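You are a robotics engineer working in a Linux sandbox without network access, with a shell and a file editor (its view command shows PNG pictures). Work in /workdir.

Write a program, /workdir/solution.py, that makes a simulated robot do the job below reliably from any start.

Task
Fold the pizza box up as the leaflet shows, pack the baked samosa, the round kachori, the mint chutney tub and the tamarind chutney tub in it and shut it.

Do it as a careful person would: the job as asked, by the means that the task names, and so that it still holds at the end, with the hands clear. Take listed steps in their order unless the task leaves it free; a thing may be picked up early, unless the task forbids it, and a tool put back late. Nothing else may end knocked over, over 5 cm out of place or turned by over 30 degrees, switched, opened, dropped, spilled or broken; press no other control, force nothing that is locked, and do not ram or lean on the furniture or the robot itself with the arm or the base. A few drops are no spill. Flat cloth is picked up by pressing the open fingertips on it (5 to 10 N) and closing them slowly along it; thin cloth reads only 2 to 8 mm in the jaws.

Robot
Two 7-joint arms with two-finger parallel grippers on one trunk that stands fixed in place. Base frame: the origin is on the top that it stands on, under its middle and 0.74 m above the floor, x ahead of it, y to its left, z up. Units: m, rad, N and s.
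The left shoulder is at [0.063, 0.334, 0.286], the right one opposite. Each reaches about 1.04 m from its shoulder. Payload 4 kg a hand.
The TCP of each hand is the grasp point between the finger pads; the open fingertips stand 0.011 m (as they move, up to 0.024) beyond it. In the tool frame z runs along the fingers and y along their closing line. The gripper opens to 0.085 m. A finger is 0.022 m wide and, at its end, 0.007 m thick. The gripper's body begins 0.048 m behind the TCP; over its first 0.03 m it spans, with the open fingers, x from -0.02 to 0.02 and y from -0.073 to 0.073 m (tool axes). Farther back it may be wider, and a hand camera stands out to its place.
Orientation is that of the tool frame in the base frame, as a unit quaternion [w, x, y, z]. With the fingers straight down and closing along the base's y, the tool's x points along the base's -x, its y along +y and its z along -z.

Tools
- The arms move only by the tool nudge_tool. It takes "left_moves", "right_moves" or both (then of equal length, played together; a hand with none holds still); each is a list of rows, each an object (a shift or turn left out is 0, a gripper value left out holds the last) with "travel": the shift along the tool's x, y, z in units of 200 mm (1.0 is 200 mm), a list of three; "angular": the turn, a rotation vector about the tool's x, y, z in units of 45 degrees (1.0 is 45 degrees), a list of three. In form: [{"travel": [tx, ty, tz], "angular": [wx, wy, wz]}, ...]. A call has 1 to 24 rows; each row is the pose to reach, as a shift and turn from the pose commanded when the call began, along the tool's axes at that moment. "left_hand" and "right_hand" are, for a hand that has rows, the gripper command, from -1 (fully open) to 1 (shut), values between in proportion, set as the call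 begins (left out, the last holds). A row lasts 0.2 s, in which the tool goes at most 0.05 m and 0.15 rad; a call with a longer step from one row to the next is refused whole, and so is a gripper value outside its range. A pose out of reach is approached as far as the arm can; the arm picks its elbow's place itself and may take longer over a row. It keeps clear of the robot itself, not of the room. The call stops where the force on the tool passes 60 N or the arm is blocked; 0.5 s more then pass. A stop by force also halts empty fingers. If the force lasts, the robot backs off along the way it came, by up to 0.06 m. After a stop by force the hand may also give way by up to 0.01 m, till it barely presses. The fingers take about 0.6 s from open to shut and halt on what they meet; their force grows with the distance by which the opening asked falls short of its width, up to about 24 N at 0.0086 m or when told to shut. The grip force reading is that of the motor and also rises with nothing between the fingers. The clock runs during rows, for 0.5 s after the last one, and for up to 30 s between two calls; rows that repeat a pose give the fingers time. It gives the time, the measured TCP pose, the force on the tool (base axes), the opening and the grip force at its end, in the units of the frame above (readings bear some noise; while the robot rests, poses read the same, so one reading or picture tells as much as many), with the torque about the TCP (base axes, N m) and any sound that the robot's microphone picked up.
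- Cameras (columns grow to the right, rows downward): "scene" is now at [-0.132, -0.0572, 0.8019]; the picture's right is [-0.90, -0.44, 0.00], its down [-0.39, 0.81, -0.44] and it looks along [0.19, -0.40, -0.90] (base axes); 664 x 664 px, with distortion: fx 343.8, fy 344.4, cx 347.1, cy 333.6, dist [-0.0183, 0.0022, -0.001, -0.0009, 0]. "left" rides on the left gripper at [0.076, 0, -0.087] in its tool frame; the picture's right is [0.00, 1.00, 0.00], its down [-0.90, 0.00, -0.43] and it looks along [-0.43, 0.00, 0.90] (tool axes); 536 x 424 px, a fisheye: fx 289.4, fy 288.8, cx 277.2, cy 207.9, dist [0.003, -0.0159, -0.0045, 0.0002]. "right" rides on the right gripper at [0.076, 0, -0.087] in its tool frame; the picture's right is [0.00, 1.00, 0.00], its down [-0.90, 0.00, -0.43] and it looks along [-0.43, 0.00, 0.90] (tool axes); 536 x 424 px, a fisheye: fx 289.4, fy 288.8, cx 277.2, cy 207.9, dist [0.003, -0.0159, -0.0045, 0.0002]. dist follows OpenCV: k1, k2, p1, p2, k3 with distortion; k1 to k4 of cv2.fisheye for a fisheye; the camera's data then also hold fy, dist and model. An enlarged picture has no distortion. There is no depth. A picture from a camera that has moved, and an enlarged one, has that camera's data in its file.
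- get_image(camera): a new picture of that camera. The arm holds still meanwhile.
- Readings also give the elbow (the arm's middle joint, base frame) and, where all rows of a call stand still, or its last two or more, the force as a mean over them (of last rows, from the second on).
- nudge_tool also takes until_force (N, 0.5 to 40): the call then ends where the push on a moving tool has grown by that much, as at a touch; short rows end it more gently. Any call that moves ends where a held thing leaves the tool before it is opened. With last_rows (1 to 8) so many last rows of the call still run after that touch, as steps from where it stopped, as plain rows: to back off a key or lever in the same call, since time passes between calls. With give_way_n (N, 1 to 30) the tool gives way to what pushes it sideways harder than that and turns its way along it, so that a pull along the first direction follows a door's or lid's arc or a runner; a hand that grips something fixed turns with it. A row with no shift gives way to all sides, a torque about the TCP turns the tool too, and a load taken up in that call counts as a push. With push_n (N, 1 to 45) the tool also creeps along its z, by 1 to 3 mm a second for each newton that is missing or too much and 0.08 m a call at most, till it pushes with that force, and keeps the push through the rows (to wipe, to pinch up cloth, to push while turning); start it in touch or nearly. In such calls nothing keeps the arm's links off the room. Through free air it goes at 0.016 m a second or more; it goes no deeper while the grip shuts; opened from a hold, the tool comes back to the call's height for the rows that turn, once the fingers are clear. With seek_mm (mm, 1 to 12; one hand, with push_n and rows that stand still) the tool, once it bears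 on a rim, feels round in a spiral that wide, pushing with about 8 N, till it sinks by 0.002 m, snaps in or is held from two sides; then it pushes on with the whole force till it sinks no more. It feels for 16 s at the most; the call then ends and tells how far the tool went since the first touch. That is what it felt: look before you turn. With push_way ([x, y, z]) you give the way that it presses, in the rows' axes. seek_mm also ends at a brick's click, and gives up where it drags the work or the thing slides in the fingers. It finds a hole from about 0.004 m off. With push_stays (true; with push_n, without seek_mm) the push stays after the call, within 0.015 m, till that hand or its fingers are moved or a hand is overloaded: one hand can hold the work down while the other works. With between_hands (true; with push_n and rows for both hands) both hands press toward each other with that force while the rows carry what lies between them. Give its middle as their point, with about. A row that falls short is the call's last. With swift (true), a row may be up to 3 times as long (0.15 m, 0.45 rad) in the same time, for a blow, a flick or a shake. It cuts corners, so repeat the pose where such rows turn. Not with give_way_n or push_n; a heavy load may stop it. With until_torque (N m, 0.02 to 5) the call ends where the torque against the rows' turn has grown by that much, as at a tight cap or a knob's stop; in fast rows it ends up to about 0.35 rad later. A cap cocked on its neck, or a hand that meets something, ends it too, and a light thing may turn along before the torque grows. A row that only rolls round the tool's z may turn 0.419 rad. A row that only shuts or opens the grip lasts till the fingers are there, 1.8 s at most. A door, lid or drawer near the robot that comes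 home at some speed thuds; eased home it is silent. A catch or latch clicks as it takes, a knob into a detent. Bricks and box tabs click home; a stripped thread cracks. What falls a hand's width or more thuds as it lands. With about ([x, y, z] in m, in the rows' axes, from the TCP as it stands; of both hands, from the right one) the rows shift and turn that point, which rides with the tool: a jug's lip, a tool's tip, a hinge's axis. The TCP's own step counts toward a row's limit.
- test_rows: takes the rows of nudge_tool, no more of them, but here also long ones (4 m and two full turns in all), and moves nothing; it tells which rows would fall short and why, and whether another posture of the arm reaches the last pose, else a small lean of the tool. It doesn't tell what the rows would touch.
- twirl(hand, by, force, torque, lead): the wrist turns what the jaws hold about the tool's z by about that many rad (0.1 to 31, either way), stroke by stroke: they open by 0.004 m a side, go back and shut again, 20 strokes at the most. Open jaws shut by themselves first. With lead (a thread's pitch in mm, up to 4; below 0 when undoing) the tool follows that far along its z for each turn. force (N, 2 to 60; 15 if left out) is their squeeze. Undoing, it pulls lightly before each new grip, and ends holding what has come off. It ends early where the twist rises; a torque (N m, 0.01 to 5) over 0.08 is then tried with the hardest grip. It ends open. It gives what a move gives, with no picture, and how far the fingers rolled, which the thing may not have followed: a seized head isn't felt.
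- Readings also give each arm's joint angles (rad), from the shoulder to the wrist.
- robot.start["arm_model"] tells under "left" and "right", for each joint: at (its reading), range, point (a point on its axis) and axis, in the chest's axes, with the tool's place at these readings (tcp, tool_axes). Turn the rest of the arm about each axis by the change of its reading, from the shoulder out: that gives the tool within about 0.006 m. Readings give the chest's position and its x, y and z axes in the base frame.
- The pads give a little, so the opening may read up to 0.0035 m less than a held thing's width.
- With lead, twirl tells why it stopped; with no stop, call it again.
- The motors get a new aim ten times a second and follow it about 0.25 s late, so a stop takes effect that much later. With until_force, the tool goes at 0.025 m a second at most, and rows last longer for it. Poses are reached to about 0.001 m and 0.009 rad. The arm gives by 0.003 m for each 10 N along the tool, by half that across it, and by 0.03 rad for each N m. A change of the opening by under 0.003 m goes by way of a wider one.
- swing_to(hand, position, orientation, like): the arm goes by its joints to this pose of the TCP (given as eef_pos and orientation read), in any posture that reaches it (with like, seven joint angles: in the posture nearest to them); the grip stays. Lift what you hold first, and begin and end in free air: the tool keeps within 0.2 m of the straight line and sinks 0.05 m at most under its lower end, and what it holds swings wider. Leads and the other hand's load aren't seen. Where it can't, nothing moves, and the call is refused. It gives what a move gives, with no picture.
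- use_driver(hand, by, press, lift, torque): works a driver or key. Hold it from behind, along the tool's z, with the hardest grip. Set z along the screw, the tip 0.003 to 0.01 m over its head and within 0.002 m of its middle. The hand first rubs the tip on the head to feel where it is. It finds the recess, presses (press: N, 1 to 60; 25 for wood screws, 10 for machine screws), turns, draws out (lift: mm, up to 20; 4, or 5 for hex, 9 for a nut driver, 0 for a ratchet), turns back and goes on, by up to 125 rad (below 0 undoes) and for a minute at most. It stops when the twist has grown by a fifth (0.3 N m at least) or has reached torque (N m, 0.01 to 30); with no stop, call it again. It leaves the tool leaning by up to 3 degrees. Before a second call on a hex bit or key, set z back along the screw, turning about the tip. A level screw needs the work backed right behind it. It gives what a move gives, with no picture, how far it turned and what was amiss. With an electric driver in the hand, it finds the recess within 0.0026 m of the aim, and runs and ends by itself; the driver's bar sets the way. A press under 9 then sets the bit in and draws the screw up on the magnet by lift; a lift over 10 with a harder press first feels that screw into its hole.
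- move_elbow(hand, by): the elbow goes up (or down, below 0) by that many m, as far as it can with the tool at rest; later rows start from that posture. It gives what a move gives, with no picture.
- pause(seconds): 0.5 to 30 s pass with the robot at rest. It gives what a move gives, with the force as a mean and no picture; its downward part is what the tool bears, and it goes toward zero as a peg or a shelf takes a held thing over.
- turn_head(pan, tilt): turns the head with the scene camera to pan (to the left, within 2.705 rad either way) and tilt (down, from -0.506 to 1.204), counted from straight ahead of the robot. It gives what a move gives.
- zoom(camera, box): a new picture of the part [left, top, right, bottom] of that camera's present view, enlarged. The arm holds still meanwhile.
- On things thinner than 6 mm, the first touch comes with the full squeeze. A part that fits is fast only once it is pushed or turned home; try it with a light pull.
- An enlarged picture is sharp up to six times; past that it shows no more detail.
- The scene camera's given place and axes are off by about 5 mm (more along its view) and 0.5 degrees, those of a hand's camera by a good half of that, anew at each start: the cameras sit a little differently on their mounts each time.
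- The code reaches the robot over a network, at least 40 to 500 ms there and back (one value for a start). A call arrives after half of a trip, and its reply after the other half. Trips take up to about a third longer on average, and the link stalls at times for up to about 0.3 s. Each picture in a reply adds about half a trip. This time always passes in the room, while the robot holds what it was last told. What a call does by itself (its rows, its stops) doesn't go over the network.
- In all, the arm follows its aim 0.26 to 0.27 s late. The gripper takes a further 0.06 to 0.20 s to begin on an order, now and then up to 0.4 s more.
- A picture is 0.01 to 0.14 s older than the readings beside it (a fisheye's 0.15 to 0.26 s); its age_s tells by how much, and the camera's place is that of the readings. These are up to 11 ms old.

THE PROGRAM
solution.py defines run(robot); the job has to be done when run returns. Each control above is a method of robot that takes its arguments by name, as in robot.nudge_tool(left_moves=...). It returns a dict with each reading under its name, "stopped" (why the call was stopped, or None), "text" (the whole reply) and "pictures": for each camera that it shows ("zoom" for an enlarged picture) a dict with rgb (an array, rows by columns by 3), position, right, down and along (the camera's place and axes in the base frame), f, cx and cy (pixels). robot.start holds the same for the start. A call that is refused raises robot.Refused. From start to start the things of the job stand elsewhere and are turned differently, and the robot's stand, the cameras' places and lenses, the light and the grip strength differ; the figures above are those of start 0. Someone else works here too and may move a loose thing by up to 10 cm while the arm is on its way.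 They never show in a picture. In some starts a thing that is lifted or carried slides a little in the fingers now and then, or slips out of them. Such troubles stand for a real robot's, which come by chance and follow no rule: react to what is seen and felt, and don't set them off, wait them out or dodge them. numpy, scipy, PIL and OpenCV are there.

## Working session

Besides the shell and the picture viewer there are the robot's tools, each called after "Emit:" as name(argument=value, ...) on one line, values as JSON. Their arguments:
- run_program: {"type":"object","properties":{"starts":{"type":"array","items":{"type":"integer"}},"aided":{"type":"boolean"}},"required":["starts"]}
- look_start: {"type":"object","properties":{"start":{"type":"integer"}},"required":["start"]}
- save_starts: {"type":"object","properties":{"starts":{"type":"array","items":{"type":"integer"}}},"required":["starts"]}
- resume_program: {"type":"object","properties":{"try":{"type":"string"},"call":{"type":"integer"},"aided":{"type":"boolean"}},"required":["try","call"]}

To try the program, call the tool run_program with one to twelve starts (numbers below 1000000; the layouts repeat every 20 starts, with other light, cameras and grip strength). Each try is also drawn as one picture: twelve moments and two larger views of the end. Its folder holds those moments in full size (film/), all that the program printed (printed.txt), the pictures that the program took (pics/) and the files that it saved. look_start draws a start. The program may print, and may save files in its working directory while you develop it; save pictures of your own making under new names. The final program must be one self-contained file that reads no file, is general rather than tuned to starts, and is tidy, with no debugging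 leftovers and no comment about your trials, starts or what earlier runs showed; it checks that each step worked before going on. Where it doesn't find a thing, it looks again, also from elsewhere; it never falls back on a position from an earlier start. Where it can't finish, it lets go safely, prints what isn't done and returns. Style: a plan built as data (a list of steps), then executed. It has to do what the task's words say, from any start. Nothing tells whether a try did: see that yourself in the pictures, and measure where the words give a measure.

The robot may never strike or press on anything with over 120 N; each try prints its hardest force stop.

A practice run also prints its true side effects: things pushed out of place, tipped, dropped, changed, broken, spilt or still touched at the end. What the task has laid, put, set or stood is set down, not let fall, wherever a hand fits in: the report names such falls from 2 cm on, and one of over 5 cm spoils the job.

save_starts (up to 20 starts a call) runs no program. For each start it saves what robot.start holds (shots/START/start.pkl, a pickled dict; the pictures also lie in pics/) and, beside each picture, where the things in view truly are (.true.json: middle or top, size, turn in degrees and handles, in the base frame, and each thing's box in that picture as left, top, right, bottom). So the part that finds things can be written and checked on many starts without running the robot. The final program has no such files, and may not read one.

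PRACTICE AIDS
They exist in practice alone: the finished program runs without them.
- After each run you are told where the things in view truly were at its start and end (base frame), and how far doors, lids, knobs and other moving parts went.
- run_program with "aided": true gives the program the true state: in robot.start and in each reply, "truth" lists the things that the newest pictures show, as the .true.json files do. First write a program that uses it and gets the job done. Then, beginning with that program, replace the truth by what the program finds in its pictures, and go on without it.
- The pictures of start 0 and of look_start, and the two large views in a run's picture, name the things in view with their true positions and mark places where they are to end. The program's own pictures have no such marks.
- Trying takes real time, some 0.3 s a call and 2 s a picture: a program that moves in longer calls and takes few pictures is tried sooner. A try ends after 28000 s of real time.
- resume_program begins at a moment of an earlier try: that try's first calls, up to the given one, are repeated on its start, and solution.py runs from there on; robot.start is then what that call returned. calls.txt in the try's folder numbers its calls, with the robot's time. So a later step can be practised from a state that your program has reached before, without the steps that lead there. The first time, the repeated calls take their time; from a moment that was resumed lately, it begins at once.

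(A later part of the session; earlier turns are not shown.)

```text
Setback: no hand can move the baked samosa
Setback: no hand can move the baked samosa
Setback: no hand can move the baked samosa
Setback: no hand can move the baked samosa
Stopped: no hand can move the baked samosa. Not done: fold the left side, fold the right side, fold the left front ear, fold the right front ear, fold the left back ear, fold the right back ear, fold the front wall, fold the left back ear, fold the right back ear, fold the back wall, fold the left wing, fold the right wing, fold the flap, pack the baked samosa, pack the round kachori, pack the mint chutney tub, pack the tamarind chutney tub, fold the lid

start 106: the program ran to its end; ended at 414 s after 154 calls; force stops 0; side effects: none; picture: runs/040_start106/film.png
truly, at the start (base frame, m): pizza box middle [0.229, -0.205, 0.002], turned 40.0 degrees; baked samosa middle [0.391, -0.587, 0.013], turned 84.0 degrees; pizza box inside top [0.227, -0.204, 0.003], turned 40.0 degrees; round kachori middle [0.312, -0.436, 0.014], turned -15.0 degrees; mint chutney tub middle [0.189, -0.515, 0.016], turned 85.0 degrees; tamarind chutney tub middle [0.439, -0.362, 0.016], turned 166.0 degrees; rose kulfi cone middle [0.53, -0.587, 0.056], turned -45.0 degrees; mango kulfi cone middle [0.576, -0.633, 0.056], turned -45.0 degrees; box leaflet middle [0.391, -0.011, 0.133], turned -50.0 degrees; chocolate kulfi cone middle [0.622, -0.679, 0.056], turned -45.0 degrees; pink cone lid middle [0.516, -0.721, 0.01], turned -45.0 degrees; cone holder middle [0.622, -0.679, 0.026], turned -45.0 degrees; pistachio kulfi cone middle [0.668, -0.725, 0.056], turned -45.0 degrees; brown cone lid middle [0.58, -0.785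, 0.01], turned -45.0 degrees; pizza box right front ear middle [0.397, -0.223, 0.002], turned to -0.0 degrees (shut 90.0, open 0.0); jamun kulfi cone middle [0.714, -0.771, 0.056], turned -45.0 degrees
truly, at the end (base frame, m): pizza box middle [0.309, -0.319, 0.002], turned 40.0 degrees; baked samosa middle [0.736, -0.549, 0.013], turned -119.0 degrees; pizza box inside top [0.307, -0.317, 0.003], turned 40.0 degrees; round kachori middle [0.7, -0.425, 0.014], turned -19.0 degrees; mint chutney tub middle [0.643, -0.538, 0.016], turned 176.0 degrees; tamarind chutney tub middle [0.673, -0.332, 0.016], turned 166.0 degrees; pizza box left front ear middle [0.298, -0.477, 0.029], turned to -43.4 degrees (shut 90.0, open 0.0); pizza box left side middle [0.24, -0.376, 0.027], turned to 95.1 degrees (shut 90.0, open 0.0); pizza box right back ear middle [0.316, -0.161, 0.028], turned to -36.1 degrees (shut 90.0, open 0.0); pizza box front wall middle [0.387, -0.413, 0.002], turned to 0.0 degrees (shut 90.0, open 0.0); pizza box left back ear middle [0.152, -0.301, 0.029], turned to -43.5 degrees (shut 90.0, open 0.0); pizza box wall top middle [0.405, -0.435, 0.002], turned to -0.0 degrees (shut 90.0, open 0.0); pizza box right side middle [0.378, -0.261, 0.027], turned to 92.8 degrees (shut 90.0, open 0.0); pizza box inner wall middle [0.423, -0.457, 0.002], turned to -0.0 degrees (shut 90.0, open 0.0); pizza box back wall middle [0.23, -0.225, 0.002], turned to 0.2 degrees (shut 90.0, open 0.0); box leaflet middle [0.391, -0.011, 0.133], turned -50.0 degrees
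truly, parts that move: pizza box right front ear turns from 90 (shut) to 0 (open) degrees: -0 at the start, -59.3 to -0 on the way, -32.4 at the end; pizza box inner wall turns from 90 (shut) to 0 (open) degrees: 0 at the start, 0 to 0 on the way, -0 at the end; pizza box right side turns from 90 (shut) to 0 (open) degrees: 0 at the start, 0 to 156.8 on the way, 92.8 at the end; pizza box right back ear turns from 90 (shut) to 0 (open) degrees: 0 at the start, -65.4 to 0.2 on the way, -36.1 at the end; pizza box right lid wing turns from 90 (shut) to 0 (open) degrees: 0 at the start, 0 to 0 on the way, 0 at the end; pizza box wall top turns from 90 (shut) to 0 (open) degrees: -0 at the start, -0 to -0 on the way, -0 at the end; pizza box front wall turns from 90 (shut) to 0 (open) degrees: -0 at the start, -0 to 0.1 on the way, 0 at the end; pizza box left front ear turns from 90 (shut) to 0 (open) degrees: -0 at the start, -77.1 to -0 on the way, -43.4 at the end
Setback: the box is not where it was

start 107: the program ran to its end; ended at 322 s after 145 calls; force stops 0; side effects: none; picture: runs/040_start107/film.png
truly, at the start (base frame, m): pizza box middle [0.18, -0.152, 0.002], turned 169.0 degrees; baked samosa middle [0.145, 0.118, 0.013], turned -156.0 degrees; pizza box inside top [0.18, -0.154, 0.003], turned 169.0 degrees; round kachori middle [0.352, 0.093, 0.014], turned 93.0 degrees; mint chutney tub middle [0.13, 0.218, 0.016], turned 18.0 degrees; tamarind chutney tub middle [0.322, 0.194, 0.016], turned 107.0 degrees; rose kulfi cone middle [0.19, 0.34, 0.056], turned 90.0 degrees; pizza box left front ear middle [0.319, -0.055, 0.002], turned to -0.0 degrees (shut 90.0, open 0.0); pizza box left side middle [0.295, -0.175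, 0.002], turned to 0.0 degrees (shut 90.0, open 0.0); mango kulfi cone middle [0.19, 0.405, 0.056], turned 90.0 degrees; pink cone lid middle [0.295, 0.425, 0.01], turned 90.0 degrees; pizza box inner wall middle [0.215, 0.024, 0.002], turned to 0.0 degrees (shut 90.0, open 0.0); pizza box left back ear middle [0.271, -0.294, 0.002], turned to 0.0 degrees (shut 90.0, open 0.0); pizza box wall top middle [0.209, -0.004, 0.002], turned to -0.0 degrees (shut 90.0, open 0.0); pizza box front wall middle [0.204, -0.032, 0.002], turned to -0.0 degrees (shut 90.0, open 0.0); chocolate kulfi cone middle [0.19, 0.47, 0.056], turned 90.0 degrees
truly, at the end (base frame, m): pizza box middle [0.317, -0.181, 0.002], turned 167.0 degrees; baked samosa middle [0.199, 0.144, 0.013], turned -151.0 degrees; pizza box inside top [0.317, -0.182, 0.003], turned 167.0 degrees; round kachori middle [0.352, 0.093, 0.014], turned 93.0 degrees; mint chutney tub middle [0.13, 0.218, 0.016], turned 18.0 degrees; tamarind chutney tub middle [0.322, 0.194, 0.016], turned 107.0 degrees; pizza box right back ear middle [0.185, -0.266, 0.029], turned to -44.1 degrees (shut 90.0, open 0.0); pizza box left back ear middle [0.396, -0.316, 0.029], turned to -44.8 degrees (shut 90.0, open 0.0); pizza box right side middle [0.23, -0.16, 0.027], turned to 95.2 degrees (shut 90.0, open 0.0); pizza box lid middle [0.262, -0.413, 0.002], turned to -0.2 degrees (shut 90.0, open 0.0); pizza box back wall middle [0.289, -0.299, 0.002], turned to 0.1 degrees (shut 90.0, open 0.0); pizza box left side middle [0.403, -0.201, 0.027], turned to 96.3 degrees (shut 90.0, open 0.0); pizza box right lid wing middle [0.157, -0.392, 0.002], turned to 0.0 degrees (shut 90.0, open 0.0); pizza box left lid wing middle [0.365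, -0.441, 0.002], turned to 0.0 degrees (shut 90.0, open 0.0); pizza box right front ear middle [0.237, -0.044, 0.029], turned to -44.1 degrees (shut 90.0, open 0.0); pizza box left front ear middle [0.45, -0.095, 0.029], turned to -44.8 degrees (shut 90.0, open 0.0)
truly, parts that move: pizza box left front ear turns from 90 (shut) to 0 (open) degrees: -0 at the start, -78.9 to 0.3 on the way, -44.8 at the end; pizza box left side turns from 90 (shut) to 0 (open) degrees: 0 at the start, 0 to 161.9 on the way, 96.3 at the end; pizza box inner wall turns from 90 (shut) to 0 (open) degrees: 0 at the start, 0 to 0 on the way, -0 at the end; pizza box left back ear turns from 90 (shut) to 0 (open) degrees: 0 at the start, -78.9 to 0.2 on the way, -44.8 at the end; pizza box wall top turns from 90 (shut) to 0 (open) degrees: -0 at the start, -0 to -0 on the way, -0 at the end; pizza box front wall turns from 90 (shut) to 0 (open) degrees: -0 at the start, -0 to 0.3 on the way, 0 at the end; pizza box right front ear turns from 90 (shut) to 0 (open) degrees: -0 at the start, -78.2 to -0 on the way, -44.1 at the end; pizza box back wall turns from 90 (shut) to 0 (open) degrees: -0 at the start, -0 to 0.3 on the way, 0.1 at the end
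Setback: the hands have no room to fold the left side

start 108: the program ran to its end; ended at 652 s after 359 calls; force stops 2, the hardest at 60 N; side effects: none; picture: runs/040_start108/film.png
truly, at the start (base frame, m): pizza box middle [0.244, -0.487, 0.002], turned -162.0 degrees; baked samosa middle [0.236, -0.061, 0.013], turned 86.0 degrees; pizza box inside top [0.245, -0.488, 0.003], turned -162.0 degrees; round kachori middle [0.121, -0.23, 0.014], turned 93.0 degrees; mint chutney tub middle [0.336, -0.199, 0.016], turned 100.0 degrees; tamarind chutney tub middle [0.115, -0.156, 0.016], turned 0.0 degrees; rose kulfi cone middle [0.19, 0.04, 0.056], turned 90.0 degrees; mango kulfi cone middle [0.19, 0.105, 0.056], turned 90.0 degrees; pink cone lid middle [0.295, 0.125, 0.01], turned 90.0 degrees; chocolate kulfi cone middle [0.19, 0.17, 0.056], turned 90.0 degrees; pizza box left back ear middle [0.393, -0.567, 0.002], turned to 0.0 degrees (shut 90.0, open 0.0); pizza box back wall middle [0.281, -0.603, 0.002], turned to -0.0 degrees (shut 90.0, open 0.0); pizza box left lid wing middle [0.42, -0.685, 0.002], turned to 0.0 degrees (shut 90.0, open 0.0); brown cone lid middle [0.295, 0.215, 0.01], turned 90.0 degrees; pizza box left side middle [0.356, -0.451, 0.002], turned to 0.0 degrees (shut 90.0, open 0.0); cone holder middle [0.19, 0.17, 0.026], turned 90.0 degrees
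truly, at the end (base frame, m): pizza box middle [0.344, -0.533, 0.002], turned -159.0 degrees; baked samosa middle [0.236, -0.061, 0.013], turned 86.0 degrees; pizza box inside top [0.345, -0.535, 0.003], turned -159.0 degrees; round kachori middle [0.121, -0.23, 0.014], turned 93.0 degrees; mint chutney tub middle [0.336, -0.199, 0.016], turned 100.0 degrees; tamarind chutney tub middle [0.115, -0.156, 0.016], turned 0.0 degrees; pizza box left front ear middle [0.403, -0.385, 0.027], turned to -31.5 degrees (shut 90.0, open 0.0); pizza box front wall middle [0.301, -0.418, 0.002], turned to 0.2 degrees (shut 90.0, open 0.0); pizza box wall top middle [0.291, -0.391, 0.002], turned to -0.0 degrees (shut 90.0, open 0.0); pizza box inner wall middle [0.281, -0.365, 0.002], turned to 0.0 degrees (shut 90.0, open 0.0); pizza box left side middle [0.43, -0.501, 0.027], turned to 90.0 degrees (shut 90.0, open 0.0); pizza box right front ear middle [0.192, -0.459, 0.002], turned to 0.3 degrees (shut 90.0, open 0.0); pizza box left back ear middle [0.486, -0.604, 0.027], turned to -36.0 degrees (shut 90.0, open 0.0); pizza box right side middle [0.234, -0.574, 0.002], turned to 0.4 degrees (shut 90.0, open 0.0); pizza box back wall middle [0.387, -0.647, 0.002], turned to 0.0 degrees (shut 90.0, open 0.0); pizza box right back ear middle [0.277, -0.688, 0.002], turned to 0.3 degrees (shut 90.0, open 0.0)
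truly, parts that move: pizza box left back ear turns from 90 (shut) to 0 (open) degrees: 0 at the start, -65.1 to 0.2 on the way, -36 at the end; pizza box back wall turns from 90 (shut) to 0 (open) degrees: -0 at the start, -0.4 to 0.3 on the way, 0 at the end; pizza box left lid wing turns from 90 (shut) to 0 (open) degrees: 0 at the start, 0 to 0.1 on the way, 0.1 at the end; pizza box left side turns from 90 (shut) to 0 (open) degrees: 0 at the start, 0 to 156.7 on the way, 90 at the end; pizza box lid turns from 90 (shut) to 0 (open) degrees: 0 at the start, -0.2 to 0.1 on the way, 0 at the end; pizza box right back ear turns from 90 (shut) to 0 (open) degrees: 0 at the start, 0 to 0.3 on the way, 0.3 at the end; pizza box left front ear turns from 90 (shut) to 0 (open) degrees: -0 at the start, -57.6 to 0.3 on the way, -31.5 at the end; pizza box inner wall turns from 90 (shut) to 0 (open) degrees: 0 at the start, 0 to 0 on the way, 0 at the end
and did not arrive: stopped in row 2 (left hand): the arm was blocked; the commanded pose is now the measured one
Setback: the right side did not stay folded
Setback: the left hand did not arrive: stopped in row 2 (left hand): the arm was blocked; the commanded pose is now the measured one
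Setback: the right side did not stay folded
Setback: the left hand did not arrive: stopped in row 2 (left hand): the arm was blocked; the commanded pose is now the measured one
Setback: the right side did not stay folded
Setback: the left hand did not arrive: stopped in row 2 (left hand): the arm was blocked; the commanded pose is now the measured one
Setback: the right side did not stay folded
Setback: the left hand did not arrive: stopped in row 2 (left hand): the arm was blocked; the commanded pose is now the measured one
Setback: the right side did not stay folded
Setback: the left hand did not arrive: stopped in row 3 (left hand): the force on the tool passed its limit at 60 N (the readings are from after the stop); the commanded pose is now the measured one
Setback: the right side did not stay folded
Setback: the left hand did not arrive: stopped in row 2 (left hand): the arm was blocked; the commanded pose is now the measured one
Setback: the right side did not stay folded
Setback: the left hand did not arrive: stopped in row 3 (left hand): the arm was blocked; the commanded pose is now the measured one
Setback: the right side did not stay folded
Setback: the left hand did not arrive: stopped in row 2 (left hand): the arm was blocked; the commanded pose is now the measured one
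Setback: the right side did not stay folded
Setback: the left hand did not arrive: stopped in row 3 (left hand): the force on the tool passed its limit at 60 N (the readings are from after the stop); the commanded pose is now the measured one
Setback: the right side did not stay folded
Setback: the left hand did not arrive: stopped in row 3 (left hand): the arm was blocked; the commanded pose is now the measured one
Setback: the right side did not stay folded
Stopped: the right side did not stay folded. Not done: fold the right side, fold the left front ear, fold the right front ear, fold the left back ear, fold the right back ear, fold the front wall, fold the left back ear, fold the right back ear, fold the back wall, fold the left wing, fold the right wing, fold the flap, pack the baked samosa, pack the round kachori, pack the mint chutney tub, pack the tamarind chutney tub, fold the lid

start 111: the program ran to its end; ended at 633 s after 286 calls; force stops 0; side effects: none; picture: runs/040_start111/film.png
truly, at the start (base frame, m): pizza box middle [0.233, 0.261, 0.002], turned 1.0 degrees; baked samosa middle [0.12, 0.08, 0.013], turned 83.0 degrees; pizza box inside top [0.233, 0.262, 0.003], turned 1.0 degrees; round kachori middle [0.149, -0.204, 0.014], turned -114.0 degrees; mint chutney tub middle [0.113, -0.043, 0.016], turned 100.0 degrees; tamarind chutney tub middle [0.203, -0.103, 0.016], turned -165.0 degrees; box leaflet middle [0.512, 0.138, 0.133], turned -90.0 degrees; pizza box right back ear middle [0.349, 0.384, 0.002], turned to 0.0 degrees (shut 90.0, open 0.0); pizza box right front ear middle [0.351, 0.139, 0.002], turned to -0.0 degrees (shut 90.0, open 0.0); pizza box inner wall middle [0.235, 0.081, 0.002], turned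 to 0.0 degrees (shut 90.0, open 0.0); pizza box right side middle [0.35, 0.262, 0.002], turned to -0.0 degrees (shut 90.0, open 0.0); pizza box right lid wing middle [0.338, 0.504, 0.002], turned to 0.0 degrees (shut 90.0, open 0.0); pizza box wall top middle [0.234, 0.109, 0.002], turned to 0.0 degrees (shut 90.0, open 0.0); pizza box front wall middle [0.234, 0.138, 0.002], turned to -0.0 degrees (shut 90.0, open 0.0); pizza box back wall middle [0.232, 0.383, 0.002], turned to 0.0 degrees (shut 90.0, open 0.0); pizza box lid middle [0.231, 0.5, 0.002], turned to -0.0 degrees (shut 90.0, open 0.0)
truly, at the end (base frame, m): pizza box middle [0.308, -0.217, 0.002], turned 37.0 degrees; baked samosa middle [0.54, -0.388, 0.013], turned 104.0 degrees; pizza box inside top [0.307, -0.216, 0.003], turned 37.0 degrees; round kachori middle [0.28, -0.568, 0.014], turned -127.0 degrees; mint chutney tub middle [0.005, -0.18, 0.016], turned 100.0 degrees; tamarind chutney tub middle [0.492, -0.51, 0.016], turned 105.0 degrees; pizza box right front ear middle [0.464, -0.245, 0.028], turned to -40.2 degrees (shut 90.0, open 0.0); pizza box front wall middle [0.381, -0.315, 0.002], turned to 0.1 degrees (shut 90.0, open 0.0); pizza box wall top middle [0.398, -0.339, 0.002], turned to -0.1 degrees (shut 90.0, open 0.0); pizza box left front ear middle [0.286, -0.376, 0.027], turned to -44.2 degrees (shut 90.0, open 0.0); pizza box inner wall middle [0.415, -0.361, 0.002], turned to -0.0 degrees (shut 90.0, open 0.0); pizza box right side middle [0.38, -0.164, 0.027], turned to 93.8 degrees (shut 90.0, open 0.0); pizza box left side middle [0.234, -0.272, 0.027], turned to 89.8 degrees (shut 90.0, open 0.0); pizza box right back ear middle [0.326, -0.06, 0.028], turned to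 -40.2 degrees (shut 90.0, open 0.0); pizza box back wall middle [0.234, -0.119, 0.002], turned to 0.2 degrees (shut 90.0, open 0.0); rose kulfi cone middle [0.16, -0.39, 0.056], turned -90.0 degrees
truly, parts that move: pizza box right back ear turns from 90 (shut) to 0 (open) degrees: 0 at the start, -72.2 to 0.3 on the way, -40.2 at the end; pizza box right front ear turns from 90 (shut) to 0 (open) degrees: -0 at the start, -72.2 to 0.3 on the way, -40.2 at the end; pizza box inner wall turns from 90 (shut) to 0 (open) degrees: 0 at the start, 0 to 0 on the way, -0 at the end; pizza box right side turns from 90 (shut) to 0 (open) degrees: -0 at the start, -0 to 159 on the way, 93.8 at the end; pizza box right lid wing turns from 90 (shut) to 0 (open) degrees: 0 at the start, 0 to 0.1 on the way, 0.1 at the end; pizza box wall top turns from 90 (shut) to 0 (open) degrees: 0 at the start, -0.1 to 0 on the way, -0.1 at the end; pizza box front wall turns from 90 (shut) to 0 (open) degrees: -0 at the start, -0 to 0.3 on the way, 0.1 at the end; pizza box back wall turns from 90 (shut) to 0 (open) degrees: 0 at the start, -0.1 to 0.3 on the way, 0.2 at the end
Setback: the hands have no room to fold the right side
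Setback: the round kachori is not where it was seen

start 114: the program ran to its end; ended at 668 s after 154 calls; force stops 0; side effects: none; picture: runs/040_start114/film.png
truly, at the start (base frame, m): pizza box middle [0.156, -0.715, 0.002], turned -174.0 degrees; baked samosa middle [0.256, -0.463, 0.013], turned -115.0 degrees; pizza box inside top [0.156, -0.717, 0.003], turned -174.0 degrees; round kachori middle [0.218, -0.264, 0.014], turned 96.0 degrees; mint chutney tub middle [0.351, -0.612, 0.016], turned 50.0 degrees; tamarind chutney tub middle [0.348, -0.452, 0.016], turned -151.0 degrees; pizza box left front ear middle [0.261, -0.582, 0.002], turned to -0.0 degrees (shut 90.0, open 0.0); pink cone lid middle [0.295, -0.075, 0.01], turned 90.0 degrees; brown cone lid middle [0.295, 0.015, 0.01], turned 90.0 degrees; mango kulfi cone middle [0.19, -0.095, 0.056], turned 90.0 degrees; chocolate kulfi cone middle [0.19, -0.03, 0.056], turned 90.0 degrees; pizza box left side middle [0.273, -0.704, 0.002], turned to 0.0 degrees (shut 90.0, open 0.0); pizza box inner wall middle [0.139, -0.537, 0.002], turned to 0.0 degrees (shut 90.0, open 0.0); rose kulfi cone middle [0.19, -0.16, 0.056], turned 90.0 degrees; pizza box wall top middle [0.141, -0.565, 0.002], turned to 0.0 degrees (shut 90.0, open 0.0); pistachio kulfi cone middle [0.19, 0.035, 0.056], turned 90.0 degrees
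truly, at the end (base frame, m): pizza box middle [0.156, -0.715, 0.002], turned -174.0 degrees; baked samosa middle [0.256, -0.463, 0.013], turned -115.0 degrees; pizza box inside top [0.156, -0.717, 0.003], turned -174.0 degrees; round kachori middle [0.189, -0.238, 0.014], turned 110.0 degrees; mint chutney tub middle [-0.02, -0.18, 0.016], turned 4.0 degrees; tamarind chutney tub middle [0.071, -0.208, 0.016], turned -104.0 degrees; rose kulfi cone middle [0.19, -0.16, 0.056], turned 90.0 degrees; pizza box back wall middle [0.168, -0.837, 0.002], turned to -0.0 degrees (shut 90.0, open 0.0); mango kulfi cone middle [0.19, -0.095, 0.056], turned 90.0 degrees; pizza box lid middle [0.18, -0.953, 0.002], turned to -0.0 degrees (shut 90.0, open 0.0); pizza box right back ear middle [0.052, -0.848, 0.002], turned to 0.0 degrees (shut 90.0, open 0.0); pizza box left back ear middle [0.285, -0.825, 0.002], turned to 0.0 degrees (shut 90.0, open 0.0); pizza box right lid wing middle [0.074, -0.967, 0.002], turned to 0.0 degrees (shut 90.0, open 0.0); pizza box left lid wing middle [0.287, -0.946, 0.002], turned to 0.0 degrees (shut 90.0, open 0.0); pizza box right side middle [0.04, -0.727, 0.002], turned to 0.0 degrees (shut 90.0, open 0.0); pizza box left side middle [0.273, -0.704, 0.002], turned to 0.0 degrees (shut 90.0, open 0.0)
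truly, parts that move: pizza box left front ear turns from 90 (shut) to 0 (open) degrees: -0 at the start, -0 to -0 on the way, -0 at the end; pizza box left side turns from 90 (shut) to 0 (open) degrees: 0 at the start, 0 to 0 on the way, 0 at the end; pizza box inner wall turns from 90 (shut) to 0 (open) degrees: 0 at the start, 0 to 0 on the way, 0 at the end; pizza box wall top turns from 90 (shut) to 0 (open) degrees: 0 at the start, 0 to 0 on the way, 0 at the end; pizza box front wall turns from 90 (shut) to 0 (open) degrees: -0 at the start, -0 to -0 on the way, -0 at the end; pizza box left back ear turns from 90 (shut) to 0 (open) degrees: 0 at the start, 0 to 0 on the way, 0 at the end; pizza box back wall turns from 90 (shut) to 0 (open) degrees: -0 at the start, -0 to -0 on the way, -0 at the end; pizza box left lid wing turns from 90 (shut) to 0 (open) degrees: 0 at the start, 0 to 0 on the way, 0 at the end
Setback: no hand can move the tamarind chutney tub
Setback: no hand can move the tamarind chutney tub
Setback: no hand can move the tamarind chutney tub
Setback: no hand can move the baked samosa
Setback: no hand can move the baked samosa
Setback: no hand can move the baked samosa
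Setback: no hand can move the baked samosa
Setback: no hand can move the baked samosa
Setback: no hand can move the baked samosa
Setback: no hand can move the baked samosa
Setback: no hand can move the baked samosa
Setback: no hand can move the baked samosa
Setback: the round kachori is not where it was seen
Stopped: the round kachori is not where it was seen. Not done: fold the left side, fold the right side, fold the left front ear, fold the right front ear, fold the left back ear, fold the right back ear, fold the front wall, fold the left back ear, fold the right back ear, fold the back wall, fold the left wing, fold the right wing, fold the flap, pack the baked samosa, pack the round kachori, pack the mint chutney tub, pack the tamarind chutney tub, fold the lid

start 118: the program did not end by itself; ended at 257 s after 106 calls; force stops 0; side effects: none; picture: runs/040_start118/film.png
truly, at the start (base frame, m): pizza box middle [0.167, 0.166, 0.002], turned 0.0 degrees; baked samosa middle [0.147, -0.156, 0.013], turned -70.0 degrees; pizza box inside top [0.167, 0.168, 0.003], turned 0.0 degrees; round kachori middle [0.243, -0.298, 0.014], turned 97.0 degrees; mint chutney tub middle [0.029, -0.189, 0.016], turned 150.0 degrees; tamarind chutney tub middle [0.145, -0.268, 0.016], turned -35.0 degrees; pizza box right front ear middle [0.283, 0.043, 0.002], turned to -0.0 degrees (shut 90.0, open 0.0); pizza box right side middle [0.284, 0.166, 0.002], turned to 0.0 degrees (shut 90.0, open 0.0); pizza box inner wall middle [0.165, -0.013, 0.002], turned to 0.0 degrees (shut 90.0, open 0.0); pizza box wall top middle [0.166, 0.015, 0.002], turned to -0.0 degrees (shut 90.0, open 0.0); rose kulfi cone middle [0.16, -0.39, 0.056], turned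 -90.0 degrees; pizza box front wall middle [0.166, 0.044, 0.002], turned to -0.0 degrees (shut 90.0, open 0.0); mango kulfi cone middle [0.16, -0.455, 0.056], turned -90.0 degrees; box leaflet middle [0.446, 0.278, 0.133], turned -100.0 degrees; chocolate kulfi cone middle [0.16, -0.52, 0.056], turned -90.0 degrees; cone holder middle [0.16, -0.52, 0.026], turned -90.0 degrees
truly, at the end (base frame, m): pizza box middle [0.158, 0.076, 0.002], turned -2.0 degrees; baked samosa middle [0.528, -0.447, 0.013], turned -30.0 degrees; pizza box inside top [0.159, 0.078, 0.003], turned -2.0 degrees; round kachori middle [0.243, -0.298, 0.014], turned 97.0 degrees; mint chutney tub middle [0.029, -0.189, 0.016], turned 150.0 degrees; tamarind chutney tub middle [0.145, -0.268, 0.016], turned -35.0 degrees; pizza box right side middle [0.247, 0.072, 0.027], turned to 96.2 degrees (shut 90.0, open 0.0); pizza box right back ear middle [0.272, 0.185, 0.029], turned to -44.9 degrees (shut 90.0, open 0.0); pizza box right front ear middle [0.262, -0.043, 0.029], turned to -43.9 degrees (shut 90.0, open 0.0); pizza box front wall middle [0.153, -0.046, 0.002], turned to 0.1 degrees (shut 90.0, open 0.0); pizza box wall top middle [0.152, -0.075, 0.002], turned to 0.0 degrees (shut 90.0, open 0.0); pizza box inner wall middle [0.151, -0.103, 0.002], turned to 0.0 degrees (shut 90.0, open 0.0); pizza box back wall middle [0.164, 0.198, 0.002], turned to 0.1 degrees (shut 90.0, open 0.0); pizza box left front ear middle [0.036, -0.041, 0.002], turned to 0.2 degrees (shut 90.0, open 0.0); pizza box left side middle [0.041, 0.081, 0.002], turned to 0.3 degrees (shut 90.0, open 0.0); pizza box lid middle [0.169, 0.315, 0.002], turned to -0.1 degrees (shut 90.0, open 0.0)
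truly, parts that move: pizza box right front ear turns from 90 (shut) to 0 (open) degrees: -0 at the start, -77.5 to 0.2 on the way, -43.9 at the end; pizza box right side turns from 90 (shut) to 0 (open) degrees: 0 at the start, 0 to 161.5 on the way, 96.2 at the end; pizza box inner wall turns from 90 (shut) to 0 (open) degrees: 0 at the start, 0 to 0 on the way, 0 at the end; pizza box wall top turns from 90 (shut) to 0 (open) degrees: -0 at the start, -0 to -0 on the way, 0 at the end; pizza box front wall turns from 90 (shut) to 0 (open) degrees: -0 at the start, -0 to 0.3 on the way, 0.1 at the end; pizza box right back ear turns from 90 (shut) to 0 (open) degrees: 0 at the start, -78.9 to 0.2 on the way, -44.9 at the end; pizza box back wall turns from 90 (shut) to 0 (open) degrees: -0 at the start, -0 to 0.2 on the way, 0.1 at the end; pizza box left side turns from 90 (shut) to 0 (open) degrees: 0 at the start, 0 to 0.3 on the way, 0.3 at the end
Setback: the left hand did not arrive: out of reach

start 119: the program ran to its end; ended at 807 s after 391 calls; force stops 2, the hardest at 60 N; side effects: none; picture: runs/040_start119/film.png
truly, at the start (base frame, m): pizza box middle [0.203, -0.198, 0.002], turned 46.0 degrees; baked samosa middle [0.21, -0.497, 0.013], turned 14.0 degrees; pizza box inside top [0.202, -0.197, 0.003], turned 46.0 degrees; round kachori middle [0.309, -0.455, 0.014], turned -147.0 degrees; mint chutney tub middle [0.316, -0.562, 0.016], turned 111.0 degrees; tamarind chutney tub middle [0.383, -0.488, 0.016], turned 54.0 degrees; rose kulfi cone middle [0.53, -0.587, 0.056], turned -45.0 degrees; mango kulfi cone middle [0.576, -0.633, 0.056], turned -45.0 degrees; box leaflet middle [0.412, -0.037, 0.133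], turned -43.0 degrees; chocolate kulfi cone middle [0.622, -0.679, 0.056], turned -45.0 degrees; pink cone lid middle [0.516, -0.721, 0.01], turned -45.0 degrees; cone holder middle [0.622, -0.679, 0.026], turned -45.0 degrees; pistachio kulfi cone middle [0.668, -0.725, 0.056], turned -45.0 degrees; brown cone lid middle [0.58, -0.785, 0.01], turned -45.0 degrees; pizza box right side middle [0.285, -0.115, 0.002], turned to 0.0 degrees (shut 90.0, open 0.0); pizza box right back ear middle [0.198, -0.03, 0.002], turned to 0.0 degrees (shut 90.0, open 0.0)
truly, at the end (base frame, m): pizza box middle [0.24, -0.504, 0.002], turned -6.0 degrees; baked samosa middle [0.742, -0.513, 0.013], turned -73.0 degrees; pizza box inside top [0.24, -0.502, 0.003], turned -6.0 degrees; round kachori middle [0.158, 0.15, 0.014], turned 75.0 degrees; mint chutney tub middle [0.758, -0.301, 0.016], turned 61.0 degrees; tamarind chutney tub middle [0.639, -0.54, 0.016], turned 98.0 degrees; pizza box back wall middle [0.253, -0.383, 0.002], turned to 0.0 degrees (shut 90.0, open 0.0); pizza box lid middle [0.266, -0.266, 0.002], turned to -0.0 degrees (shut 90.0, open 0.0); pizza box right back ear middle [0.363, -0.404, 0.027], turned to -44.5 degrees (shut 90.0, open 0.0); pizza box right side middle [0.331, -0.514, 0.027], turned to 90.2 degrees (shut 90.0, open 0.0); pizza box left lid wing middle [0.16, -0.251, 0.002], turned to 0.2 degrees (shut 90.0, open 0.0); pizza box right lid wing middle [0.373, -0.275, 0.002], turned to 0.1 degrees (shut 90.0, open 0.0); pizza box left back ear middle [0.137, -0.37, 0.002], turned to 0.9 degrees (shut 90.0, open 0.0); pizza box right front ear middle [0.339, -0.63, 0.027], turned to -44.7 degrees (shut 90.0, open 0.0); pizza box left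 side middle [0.123, -0.491, 0.002], turned to 0.3 degrees (shut 90.0, open 0.0); pizza box front wall middle [0.226, -0.626, 0.002], turned to 0.0 degrees (shut 90.0, open 0.0)
truly, parts that move: pizza box right side turns from 90 (shut) to 0 (open) degrees: 0 at the start, 0 to 161.5 on the way, 90.2 at the end; pizza box right back ear turns from 90 (shut) to 0 (open) degrees: 0 at the start, -78.5 to 0.6 on the way, -44.5 at the end; pizza box right front ear turns from 90 (shut) to 0 (open) degrees: -0 at the start, -78.9 to 0.2 on the way, -44.7 at the end; pizza box right lid wing turns from 90 (shut) to 0 (open) degrees: 0 at the start, 0 to 0.1 on the way, 0.1 at the end; pizza box inner wall turns from 90 (shut) to 0 (open) degrees: 0 at the start, 0 to 0 on the way, 0 at the end; pizza box wall top turns from 90 (shut) to 0 (open) degrees: -0 at the start, -0 to -0 on the way, 0 at the end; pizza box front wall turns from 90 (shut) to 0 (open) degrees: -0 at the start, -0 to 0.2 on the way, 0 at the end; pizza box left front ear turns from 90 (shut) to 0 (open) degrees: -0 at the start, -0 to 0.2 on the way, 0.1 at the end
Setback: the box is not where it was
Setback: the right hand did not arrive: stopped in row 5 (left hand): the force on the tool passed its limit at 60 N (the readings are from after the stop); the commanded pose is now the measured one
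Setback: the left side did not stay folded
Setback: the right hand did not arrive: stopped in row 5 (left hand): the force on the tool passed its limit at 60 N (the readings are from after the stop); the commanded pose is now the measured one
Setback: the left side did not stay folded
Setback: the left hand did not arrive: stopped in row 1 (left hand): the arm was blocked; the commanded pose is now the measured one
Setback: the left side did not stay folded
Setback: the left hand did not arrive: stopped in row 2 (left hand): the arm was blocked; the commanded pose is now the measured one
Setback: the left side did not stay folded
Setback: the hands have no room to fold the left side
Setback: the left hand did not arrive: stopped in row 2 (left hand): the arm was blocked; the commanded pose is now the measured one
Setback: the left side did not stay folded
Setback: the left hand did not arrive: stopped in row 3 (left hand): the arm was blocked; the commanded pose is now the measured one
Setback: the left side did not stay folded
Setback: the left hand did not arrive: stopped in row 2 (left hand): the arm was blocked; the commanded pose is now the measured one
Setback: the left side did not stay folded
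Setback: no hand can slide the box
Setback: the left hand did not arrive: stopped in row 2 (left hand): the arm was blocked; the commanded pose is now the measured one
Setback: the left side did not stay folded
Setback: the left hand did not arrive: stopped in row 2 (left hand): the arm was blocked; the commanded pose is now the measured one
Setback: the left side did not stay folded
Setback: the left hand did not arrive: stopped in row 2 (left hand): the arm was blocked; the commanded pose is now the measured one
Setback: the left side did not stay folded
Stopped: the left side did not stay folded. Not done: fold the left side, fold the left front ear, fold the right front ear, fold the left back ear, fold the right back ear, fold the front wall, fold the left back ear, fold the right back ear, fold the back wall, fold the left wing, fold the right wing, fold the flap, pack the baked samosa, pack the round kachori, pack the mint chutney tub, pack the tamarind chutney tub, fold the lid
```

```bash
cd /workdir; pkill -f "sleep 30" ; pkill -f "free -m"; head -40 /tmp/mon.txt; grep Mem /tmp/mon.txt | awk '{print $3}' | sort -n | tail -3; ls runs/040_start103 runs/040_start118; cat runs/040_start103/printed.txt | tail; cat runs/040_start103/story.txt; cat runs/040_start118/story.txt; tail -3 runs/040_start118/printed.txt
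```

```text
01:40:15
Mem:            3984         300        3757          13         103        3684
  PID   RSS %CPU CMD
    1 14428  0.2 /process_api --firecracker-init --addr 0.0.0.0:2024 --max-ws-buffer-size 32768 --block-local-connection
  445  5252  0.0 bash /dev/fd/3
01:40:45
Mem:            3984         291        3765          13         103        3693
  PID   RSS %CPU CMD
    1 14428  0.2 /process_api --firecracker-init --addr 0.0.0.0:2024 --max-ws-buffer-size 32768 --block-local-connection
  445  5252  0.0 bash /dev/fd/3
01:41:15
Mem:            3984         275        3791          13          85        3709
  PID   RSS %CPU CMD
    1 14428  0.2 /process_api --firecracker-init --addr 0.0.0.0:2024 --max-ws-buffer-size 32768 --block-local-connection
  445  5252  0.0 bash /dev/fd/3
01:41:45
Mem:            3984         270        3798          13          78        3713
  PID   RSS %CPU CMD
    1 14428  0.2 /process_api --firecracker-init --addr 0.0.0.0:2024 --max-ws-buffer-size 32768 --block-local-connection
  445  5252  0.0 bash /dev/fd/3
01:42:15
Mem:            3984         270        3800          13          75        3714
  PID   RSS %CPU CMD
    1 14428  0.2 /process_api --firecracker-init --addr 0.0.0.0:2024 --max-ws-buffer-size 32768 --block-local-connection
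  445  5252  0.0 bash /dev/fd/3
01:42:45
Mem:            3984         677        3239          13         290        3307
  PID   RSS %CPU CMD
01:43:15
Mem:            3984        1050        2854          13         301        2934
  PID   RSS %CPU CMD
3436
3457
3650
runs/040_start103:
calls.txt
film
film.png
log.txt
pics
printed.txt
solution.py
story.txt

runs/040_start118:
calls.txt
film
film.png
log.txt
pics
printed.txt
solution.py
story.txt
[63s] survey (0.246,-0.213,-4) 
        TRUE off [ 0.  -1.5] -0.1 tilt 0 
[63s] snacks {'mct': '(0.163,0.203,0)', 'tct': '(0.352,0.193,0)', 'bs': '(0.041,0.169,41)', 'rk': '(0.289,0.277,24)'} edge -0.405 [-1.     0.009  0.   ]
[63s] schedule cpu 9: 1 legs (0.299,-0.287,-4) ls,rs,lfe,rfe,lbe,rbe,fw,lbe,rbe,bw,rw,f | 1 legs (0.324,-0.277,-4) lw,bs,rk,mct,tct,l
[67s] survey (0.170,0.165,-0) 
        TRUE off [-3.1  0.8] 0.4 tilt 0  mct:1147mm bs:6mm
[67s] snacks {'tct': '(0.143,-0.267,0)', 'mct': '(0.128,0.953,0)', 'bs': '(0.141,-0.155,20)', 'rk': '(0.241,-0.297,-27)'} edge -0.065 [1.    0.017 0.   ]
[67s] schedule cpu 9: 1 legs (0.163,0.069,-0) rs | 1 legs (0.288,-0.089,65) ls,lfe,rfe,lbe,rbe,fw,lbe,rbe | 1 legs (0.340,-0.407,-4) bw,lw,rw,f,bs,rk,mct,tct,l
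[67s] transfer baked samosa (0.141,-0.155,20) to (0.520,-0.450,0)
[108s]   set down (0.523,-0.448,-59) true [0.528, -0.447, 0.013] 0
[108s] slide to (0.163,0.069,-0)
[129s]   look agree 0.97 cpu 0.1 pics 18 (0.165,0.076,-1) 
        TRUE off [-3.3  0.8] -0.1 tilt 0  tct:44mm mct:1147mm
[174s] calibrate 4 pics (0.161,0.077,-1) 
        TRUE off [1.3 0.5] 0.1 tilt 0  tct:44mm mct:1147mm
[174s] fold right side worker left (-0.06, 12, 0, 1) 0.025 holder ((np.float64(-0.04), 0.03), 210, 15) 0.018 cpu 0.9
[224s]   look agree 0.99 cpu 0.3 pics 25 (0.157,0.076,-3) rs=94 rfe=-43 rbe=-43
        TRUE off [0.9 0.1] 0.7 tilt 0 rs=96 rfe=-44 rbe=-45 tct:44mm mct:1147mm
[224s] transfer tamarind chutney tub (0.174,-0.236,0) to (0.310,-0.390,0)
[245s] Setback: the left hand did not arrive: out of reach
[256s]   look agree 0.96 cpu 0.1 pics 28 (0.157,0.076,-3) rs=96 rfe=-46 rbe=-44
        TRUE off [1.  0.3] 0.7 tilt 0 rs=96 rfe=-44 rbe=-45 mct:1147mm
[256s] schedule cpu 9: 2 legs (0.344,-0.206,38) ls,lfe,rfe,lbe,rbe,fw,lbe,rbe | 1 legs (0.350,-0.395,2) bw,lw,rw,f | 1 legs (0.335,-0.362,-10) bs,rk,mct,tct,l
Setback: the left hand did not arrive: out of reach
```

```bash
cd /workdir; cat runs/040_start102/story.txt; head -40 runs/040_start101/story.txt
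```

```text
[58s] survey (0.245,-0.358,167) 
        TRUE off [2.3 0. ] -0.3 tilt 0  bs:7mm
[58s] snacks {'tct': '(0.185,-0.108,0)', 'mct': '(0.147,0.117,0)', 'bs': '(0.272,0.031,-24)', 'rk': '(0.349,0.152,20)'} edge -0.415 [-1. -0. -0.]
[58s] schedule cpu 10: 1 legs (0.303,-0.335,167) ls,rs,lfe,rfe,lbe,rbe | 1 legs (0.350,-0.291,148) fw,lbe | 1 legs (0.339,-0.266,-174) rbe,bw,lw,rw,f,bs,rk,mct,tct,l
[58s] transfer tamarind chutney tub (0.185,-0.108,0) to (0.100,-0.090,0)
[95s]   set down (0.098,-0.092,0) true [0.098, -0.089, 0.016] 0
[95s] slide to (0.303,-0.335,167)
[119s]   look agree 1.00 cpu 0.1 pics 19 (0.294,-0.342,167) 
        TRUE off [ 0.9 -2.8] -0.2 tilt 0  tct:41mm bs:7mm
[148s] calibrate 4 pics (0.294,-0.338,167) 
        TRUE off [0.  0.8] -0.3 tilt 0  tct:41mm bs:7mm
[148s] fold left side worker right (0, -12, 0, 1) 0.035 holder ((np.float64(0.04), 0), 330, 46) 0.038 cpu 0.9
[212s]   look agree 0.99 cpu 0.5 pics 26 (0.294,-0.338,167) ls=94 lfe=-44 lbe=-42
        TRUE off [0.3 1.4] -0.4 tilt 0 ls=95 lfe=-44 lbe=-44 tct:41mm bs:7mm
[212s] fold right side worker left (-0.06, 12, 0, 1) 0.018 holder ((np.float64(-0.04), 0.03), 90, 15) 0.003 cpu 0.5
[268s]   look agree 1.00 cpu 0.6 pics 29 (0.294,-0.338,167) rs=93 rfe=-42 rbe=-40 ls=95 lfe=-43 lbe=-42
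        TRUE off [-0.2  1.2] -0.2 tilt 0 rs=95 rfe=-43 rbe=-43 ls=95 lfe=-43 lbe=-43 tct:41mm bs:7mm
[268s] enough
[268s] cpu total 31
[105s] survey (0.201,-0.533,-168) 
        TRUE off [ 1.1 -0.7] 0.4 tilt 0  rk:880mm
[105s] snacks {'tct': '(0.283,-0.163,0)', 'mct': '(0.117,-0.203,0)', 'rk': '(0.294,0.732,52)', 'bs': '(0.175,-0.098,-35)'} edge -0.415 [-1.     0.009  0.   ]
[105s] schedule cpu 9: 0 legs (0.201,-0.533,-168) ls,rs,lfe,lbe,rbe | 1 legs (0.318,-0.502,169) rfe | 3 legs (0.302,-0.389,-15) fw,lbe,rbe,bw,lw,rw,f,bs,rk,mct,tct,l
[151s] calibrate 4 pics (0.200,-0.533,-168) 
        TRUE off [ 0.2 -0.3] 0.3 tilt 0  rk:880mm
[151s] fold left side worker right (-0.03, 12, 0, -1) 0.035 holder ((np.float64(0.04), -0.03), 240, 46) 0.029 cpu 0.7
[160s] STOP nudge_tool left stopped in row 3 (left hand): the arm was blocked; the commanded pose is now the measured 
[160s] Setback: the left hand did not arrive: stopped in row 3 (left hand): the arm was blocked; the commanded pose is now the measured one
[166s]   look agree 1.00 cpu 0.5 pics 29 (0.200,-0.534,-168) ls=2
        TRUE off [ 0.7 -1.1] 0.3 tilt 0  rk:880mm
[166s] Setback: the left side did not stay folded
[171s]   look agree 1.00 cpu 0.2 pics 31 (0.200,-0.534,-168) ls=2
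        TRUE off [ 0.6 -1. ] 0.3 tilt 0  rk:880mm
[171s] schedule cpu 8: 1 legs (0.257,-0.504,-168) ls,rs,lfe,lbe,rbe | 1 legs (0.311,-0.524,172) rfe | 1 legs (0.346,-0.139,175) fw,lbe,rbe,bw,lw,rw,f,bs,rk,mct,tct,l
[171s] slide to (0.257,-0.504,-168)
[194s]   look agree 1.00 cpu 0.2 pics 34 (0.261,-0.501,-169) ls=3
        TRUE off [ 0.1 -0.4] 0.0 tilt 0  rk:880mm
[194s] fold left side worker left (0.06, -24, 9, 1) 0.011 holder ((np.float64(0.04000000000000001), 0.03), 180, 15) 0.028 cpu 0.6
[246s]   look agree 1.00 cpu 0.4 pics 37 (0.260,-0.500,-168) ls=94 lfe=-38 lbe=-41
        TRUE off [ 0.6 -0.4] -0.1 tilt 0 ls=95 lfe=-37 lbe=-41 rk:880mm
[246s] fold right side worker right (0.03, -24, 0, -1) 0.027 holder ((np.float64(-0.01), -0.03), 270, 27) 0.029 cpu 0.4
[257s] STOP nudge_tool left stopped in row 2 (left hand): the arm was blocked; the commanded pose is now the measured 
[257s] Setback: the left hand did not arrive: stopped in row 2 (left hand): the arm was blocked; the commanded pose is now the measured one
[264s]   look agree 1.00 cpu 0.5 pics 40 (0.261,-0.503,-168) rs=3 ls=95 lfe=-38 lbe=-41
        TRUE off [ 0.7 -0.3] 0.1 tilt 0 ls=95 lfe=-37 lbe=-41 rk:880mm
[264s] Setback: the right side did not stay folded
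[270s]   look agree 1.00 cpu 0.1 pics 42 (0.261,-0.503,-168) rs=2 ls=94 lfe=-38 lbe=-41
        TRUE off [ 0.5 -0.1] 0.0 tilt 0 ls=95 lfe=-37 lbe=-41 rk:880mm
[270s] schedule cpu 13: 1 legs (0.283,-0.484,176) rs,lfe,rfe,lbe,rbe | 1 legs (0.344,-0.140,174) fw,lbe | 1 legs (0.360,-0.152,178) rbe,bw,lw,rw,f,bs,rk,mct,tct,l
[270s] slide to (0.283,-0.484,176)
[297s]   look agree 1.00 cpu 0.2 pics 45 (0.285,-0.485,176) rs=2 ls=90 lfe=-37 lbe=-41
        TRUE off [0.7 0.1] 0.3 tilt 0 ls=90 lfe=-37 lbe=-41 rk:880mm
[297s] fold right side worker right (0.03, -24, 0, 1) 0.027 holder ((np.float64(-0.010000000000000002), -0.03), 270, 37) 0.025 cpu 0.5
[309s] STOP nudge_tool left stopped in row 3 (left hand): the arm was blocked; the commanded pose is now the measured 
[309s] Setback: the left hand did not arrive: stopped in row 3 (left hand): the arm was blocked; the commanded pose is now the measured one
[318s]   look agree 1.00 cpu 0.6 pics 48 (0.284,-0.486,176) rs=5 ls=90 lfe=-38 lbe=-40
        TRUE off [ 0.7 -0.5] 0.1 tilt 0 ls=90 lfe=-37 lbe=-41 rk:880mm
[318s] Setback: the right side did not stay folded
[324s]   look agree 1.00 cpu 0.2 pics 50 (0.284,-0.486,176) rs=4 ls=89 lfe=-39 lbe=-41
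```

```bash
cd /workdir; ls -l --time-style=full-iso runs/040_start1*/story.txt runs/040_start1*/film.png | awk '{print $7,$9}'; grep -B1 Mem /tmp/mon.txt | grep -v '^--' | paste - - | awk '{print $1,$4}' | awk 'NR%6==0' | tr '\n' ';'; dmesg 2>/dev/null | grep -i -E "oom|killed" | tail -5; for s in 100 101 102 105 106 107 108 111 114 119; do echo $s $(tail -1 runs/040_start$s/story.txt) rt_calls $(grep -o ' rt[0-9.]*' runs/040_start$s/log.txt | cut -c4- | paste -sd+ | bc) pics $(grep -c ^picture runs/040_start$s/log.txt); done
```

```text
00:00:00.000000000 runs/040_start100/film.png
02:16:58.052183935 runs/040_start100/story.txt
00:00:00.000000000 runs/040_start101/film.png
02:12:41.505375066 runs/040_start101/story.txt
00:00:00.000000000 runs/040_start102/film.png
01:54:10.150696028 runs/040_start102/story.txt
00:00:00.000000000 runs/040_start103/film.png
01:45:51.853883110 runs/040_start103/story.txt
00:00:00.000000000 runs/040_start105/film.png
02:15:23.205643658 runs/040_start105/story.txt
00:00:00.000000000 runs/040_start106/film.png
02:01:50.572192505 runs/040_start106/story.txt
00:00:00.000000000 runs/040_start107/film.png
01:57:40.897158177 runs/040_start107/story.txt
00:00:00.000000000 runs/040_start108/film.png
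02:09:37.829935228 runs/040_start108/story.txt
00:00:00.000000000 runs/040_start111/film.png
02:07:13.109422980 runs/040_start111/story.txt
00:00:00.000000000 runs/040_start114/film.png
02:15:42.965407030 runs/040_start114/story.txt
00:00:00.000000000 runs/040_start118/film.png
01:53:08.149899056 runs/040_start118/story.txt
00:00:00.000000000 runs/040_start119/film.png
02:14:01.107988741 runs/040_start119/story.txt
01:42:45 677;01:45:45 3650;01:49:22 3417;01:52:23 3364;01:55:23 2897;01:58:23 2595;02:01:24 2597;02:04:24 2328;02:07:24 2085;02:10:24 1799;02:13:24 1415;02:16:24 621;02:19:25 346;02:22:25 329;02:25:25 314;02:28:25 297;02:31:25 297;02:34:25 296;02:37:25 285;02:40:25 283;02:43:25 283;02:46:25 282;02:49:25 282;02:52:26 283;02:55:26 283;02:58:26 281;03:01:26 281;03:04:26 281;03:07:26 281;03:10:26 280;03:13:26 280;03:16:26 280;03:19:26 280;03:22:27 279;100 [840s] cpu total 280 rt_calls pics 112
101 [734s] cpu total 155 rt_calls pics 119
102 [268s] cpu total 31 rt_calls pics 29
105 [680s] cpu total 664 rt_calls pics 46
106 [413s] cpu total 96 rt_calls pics 34
107 [322s] cpu total 49 rt_calls pics 34
108 [651s] cpu total 151 rt_calls pics 111
111 [632s] cpu total 115 rt_calls pics 68
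114 [668s] cpu total 679 rt_calls pics 52
119 [807s] cpu total 202 rt_calls pics 107bash: bc: command not found
bash: bc: command not found
bash: bc: command not found
bash: bc: command not found
bash: bc: command not found
bash: bc: command not found
bash: bc: command not found
bash: bc: command not found
bash: bc: command not found
bash: bc: command not found
```

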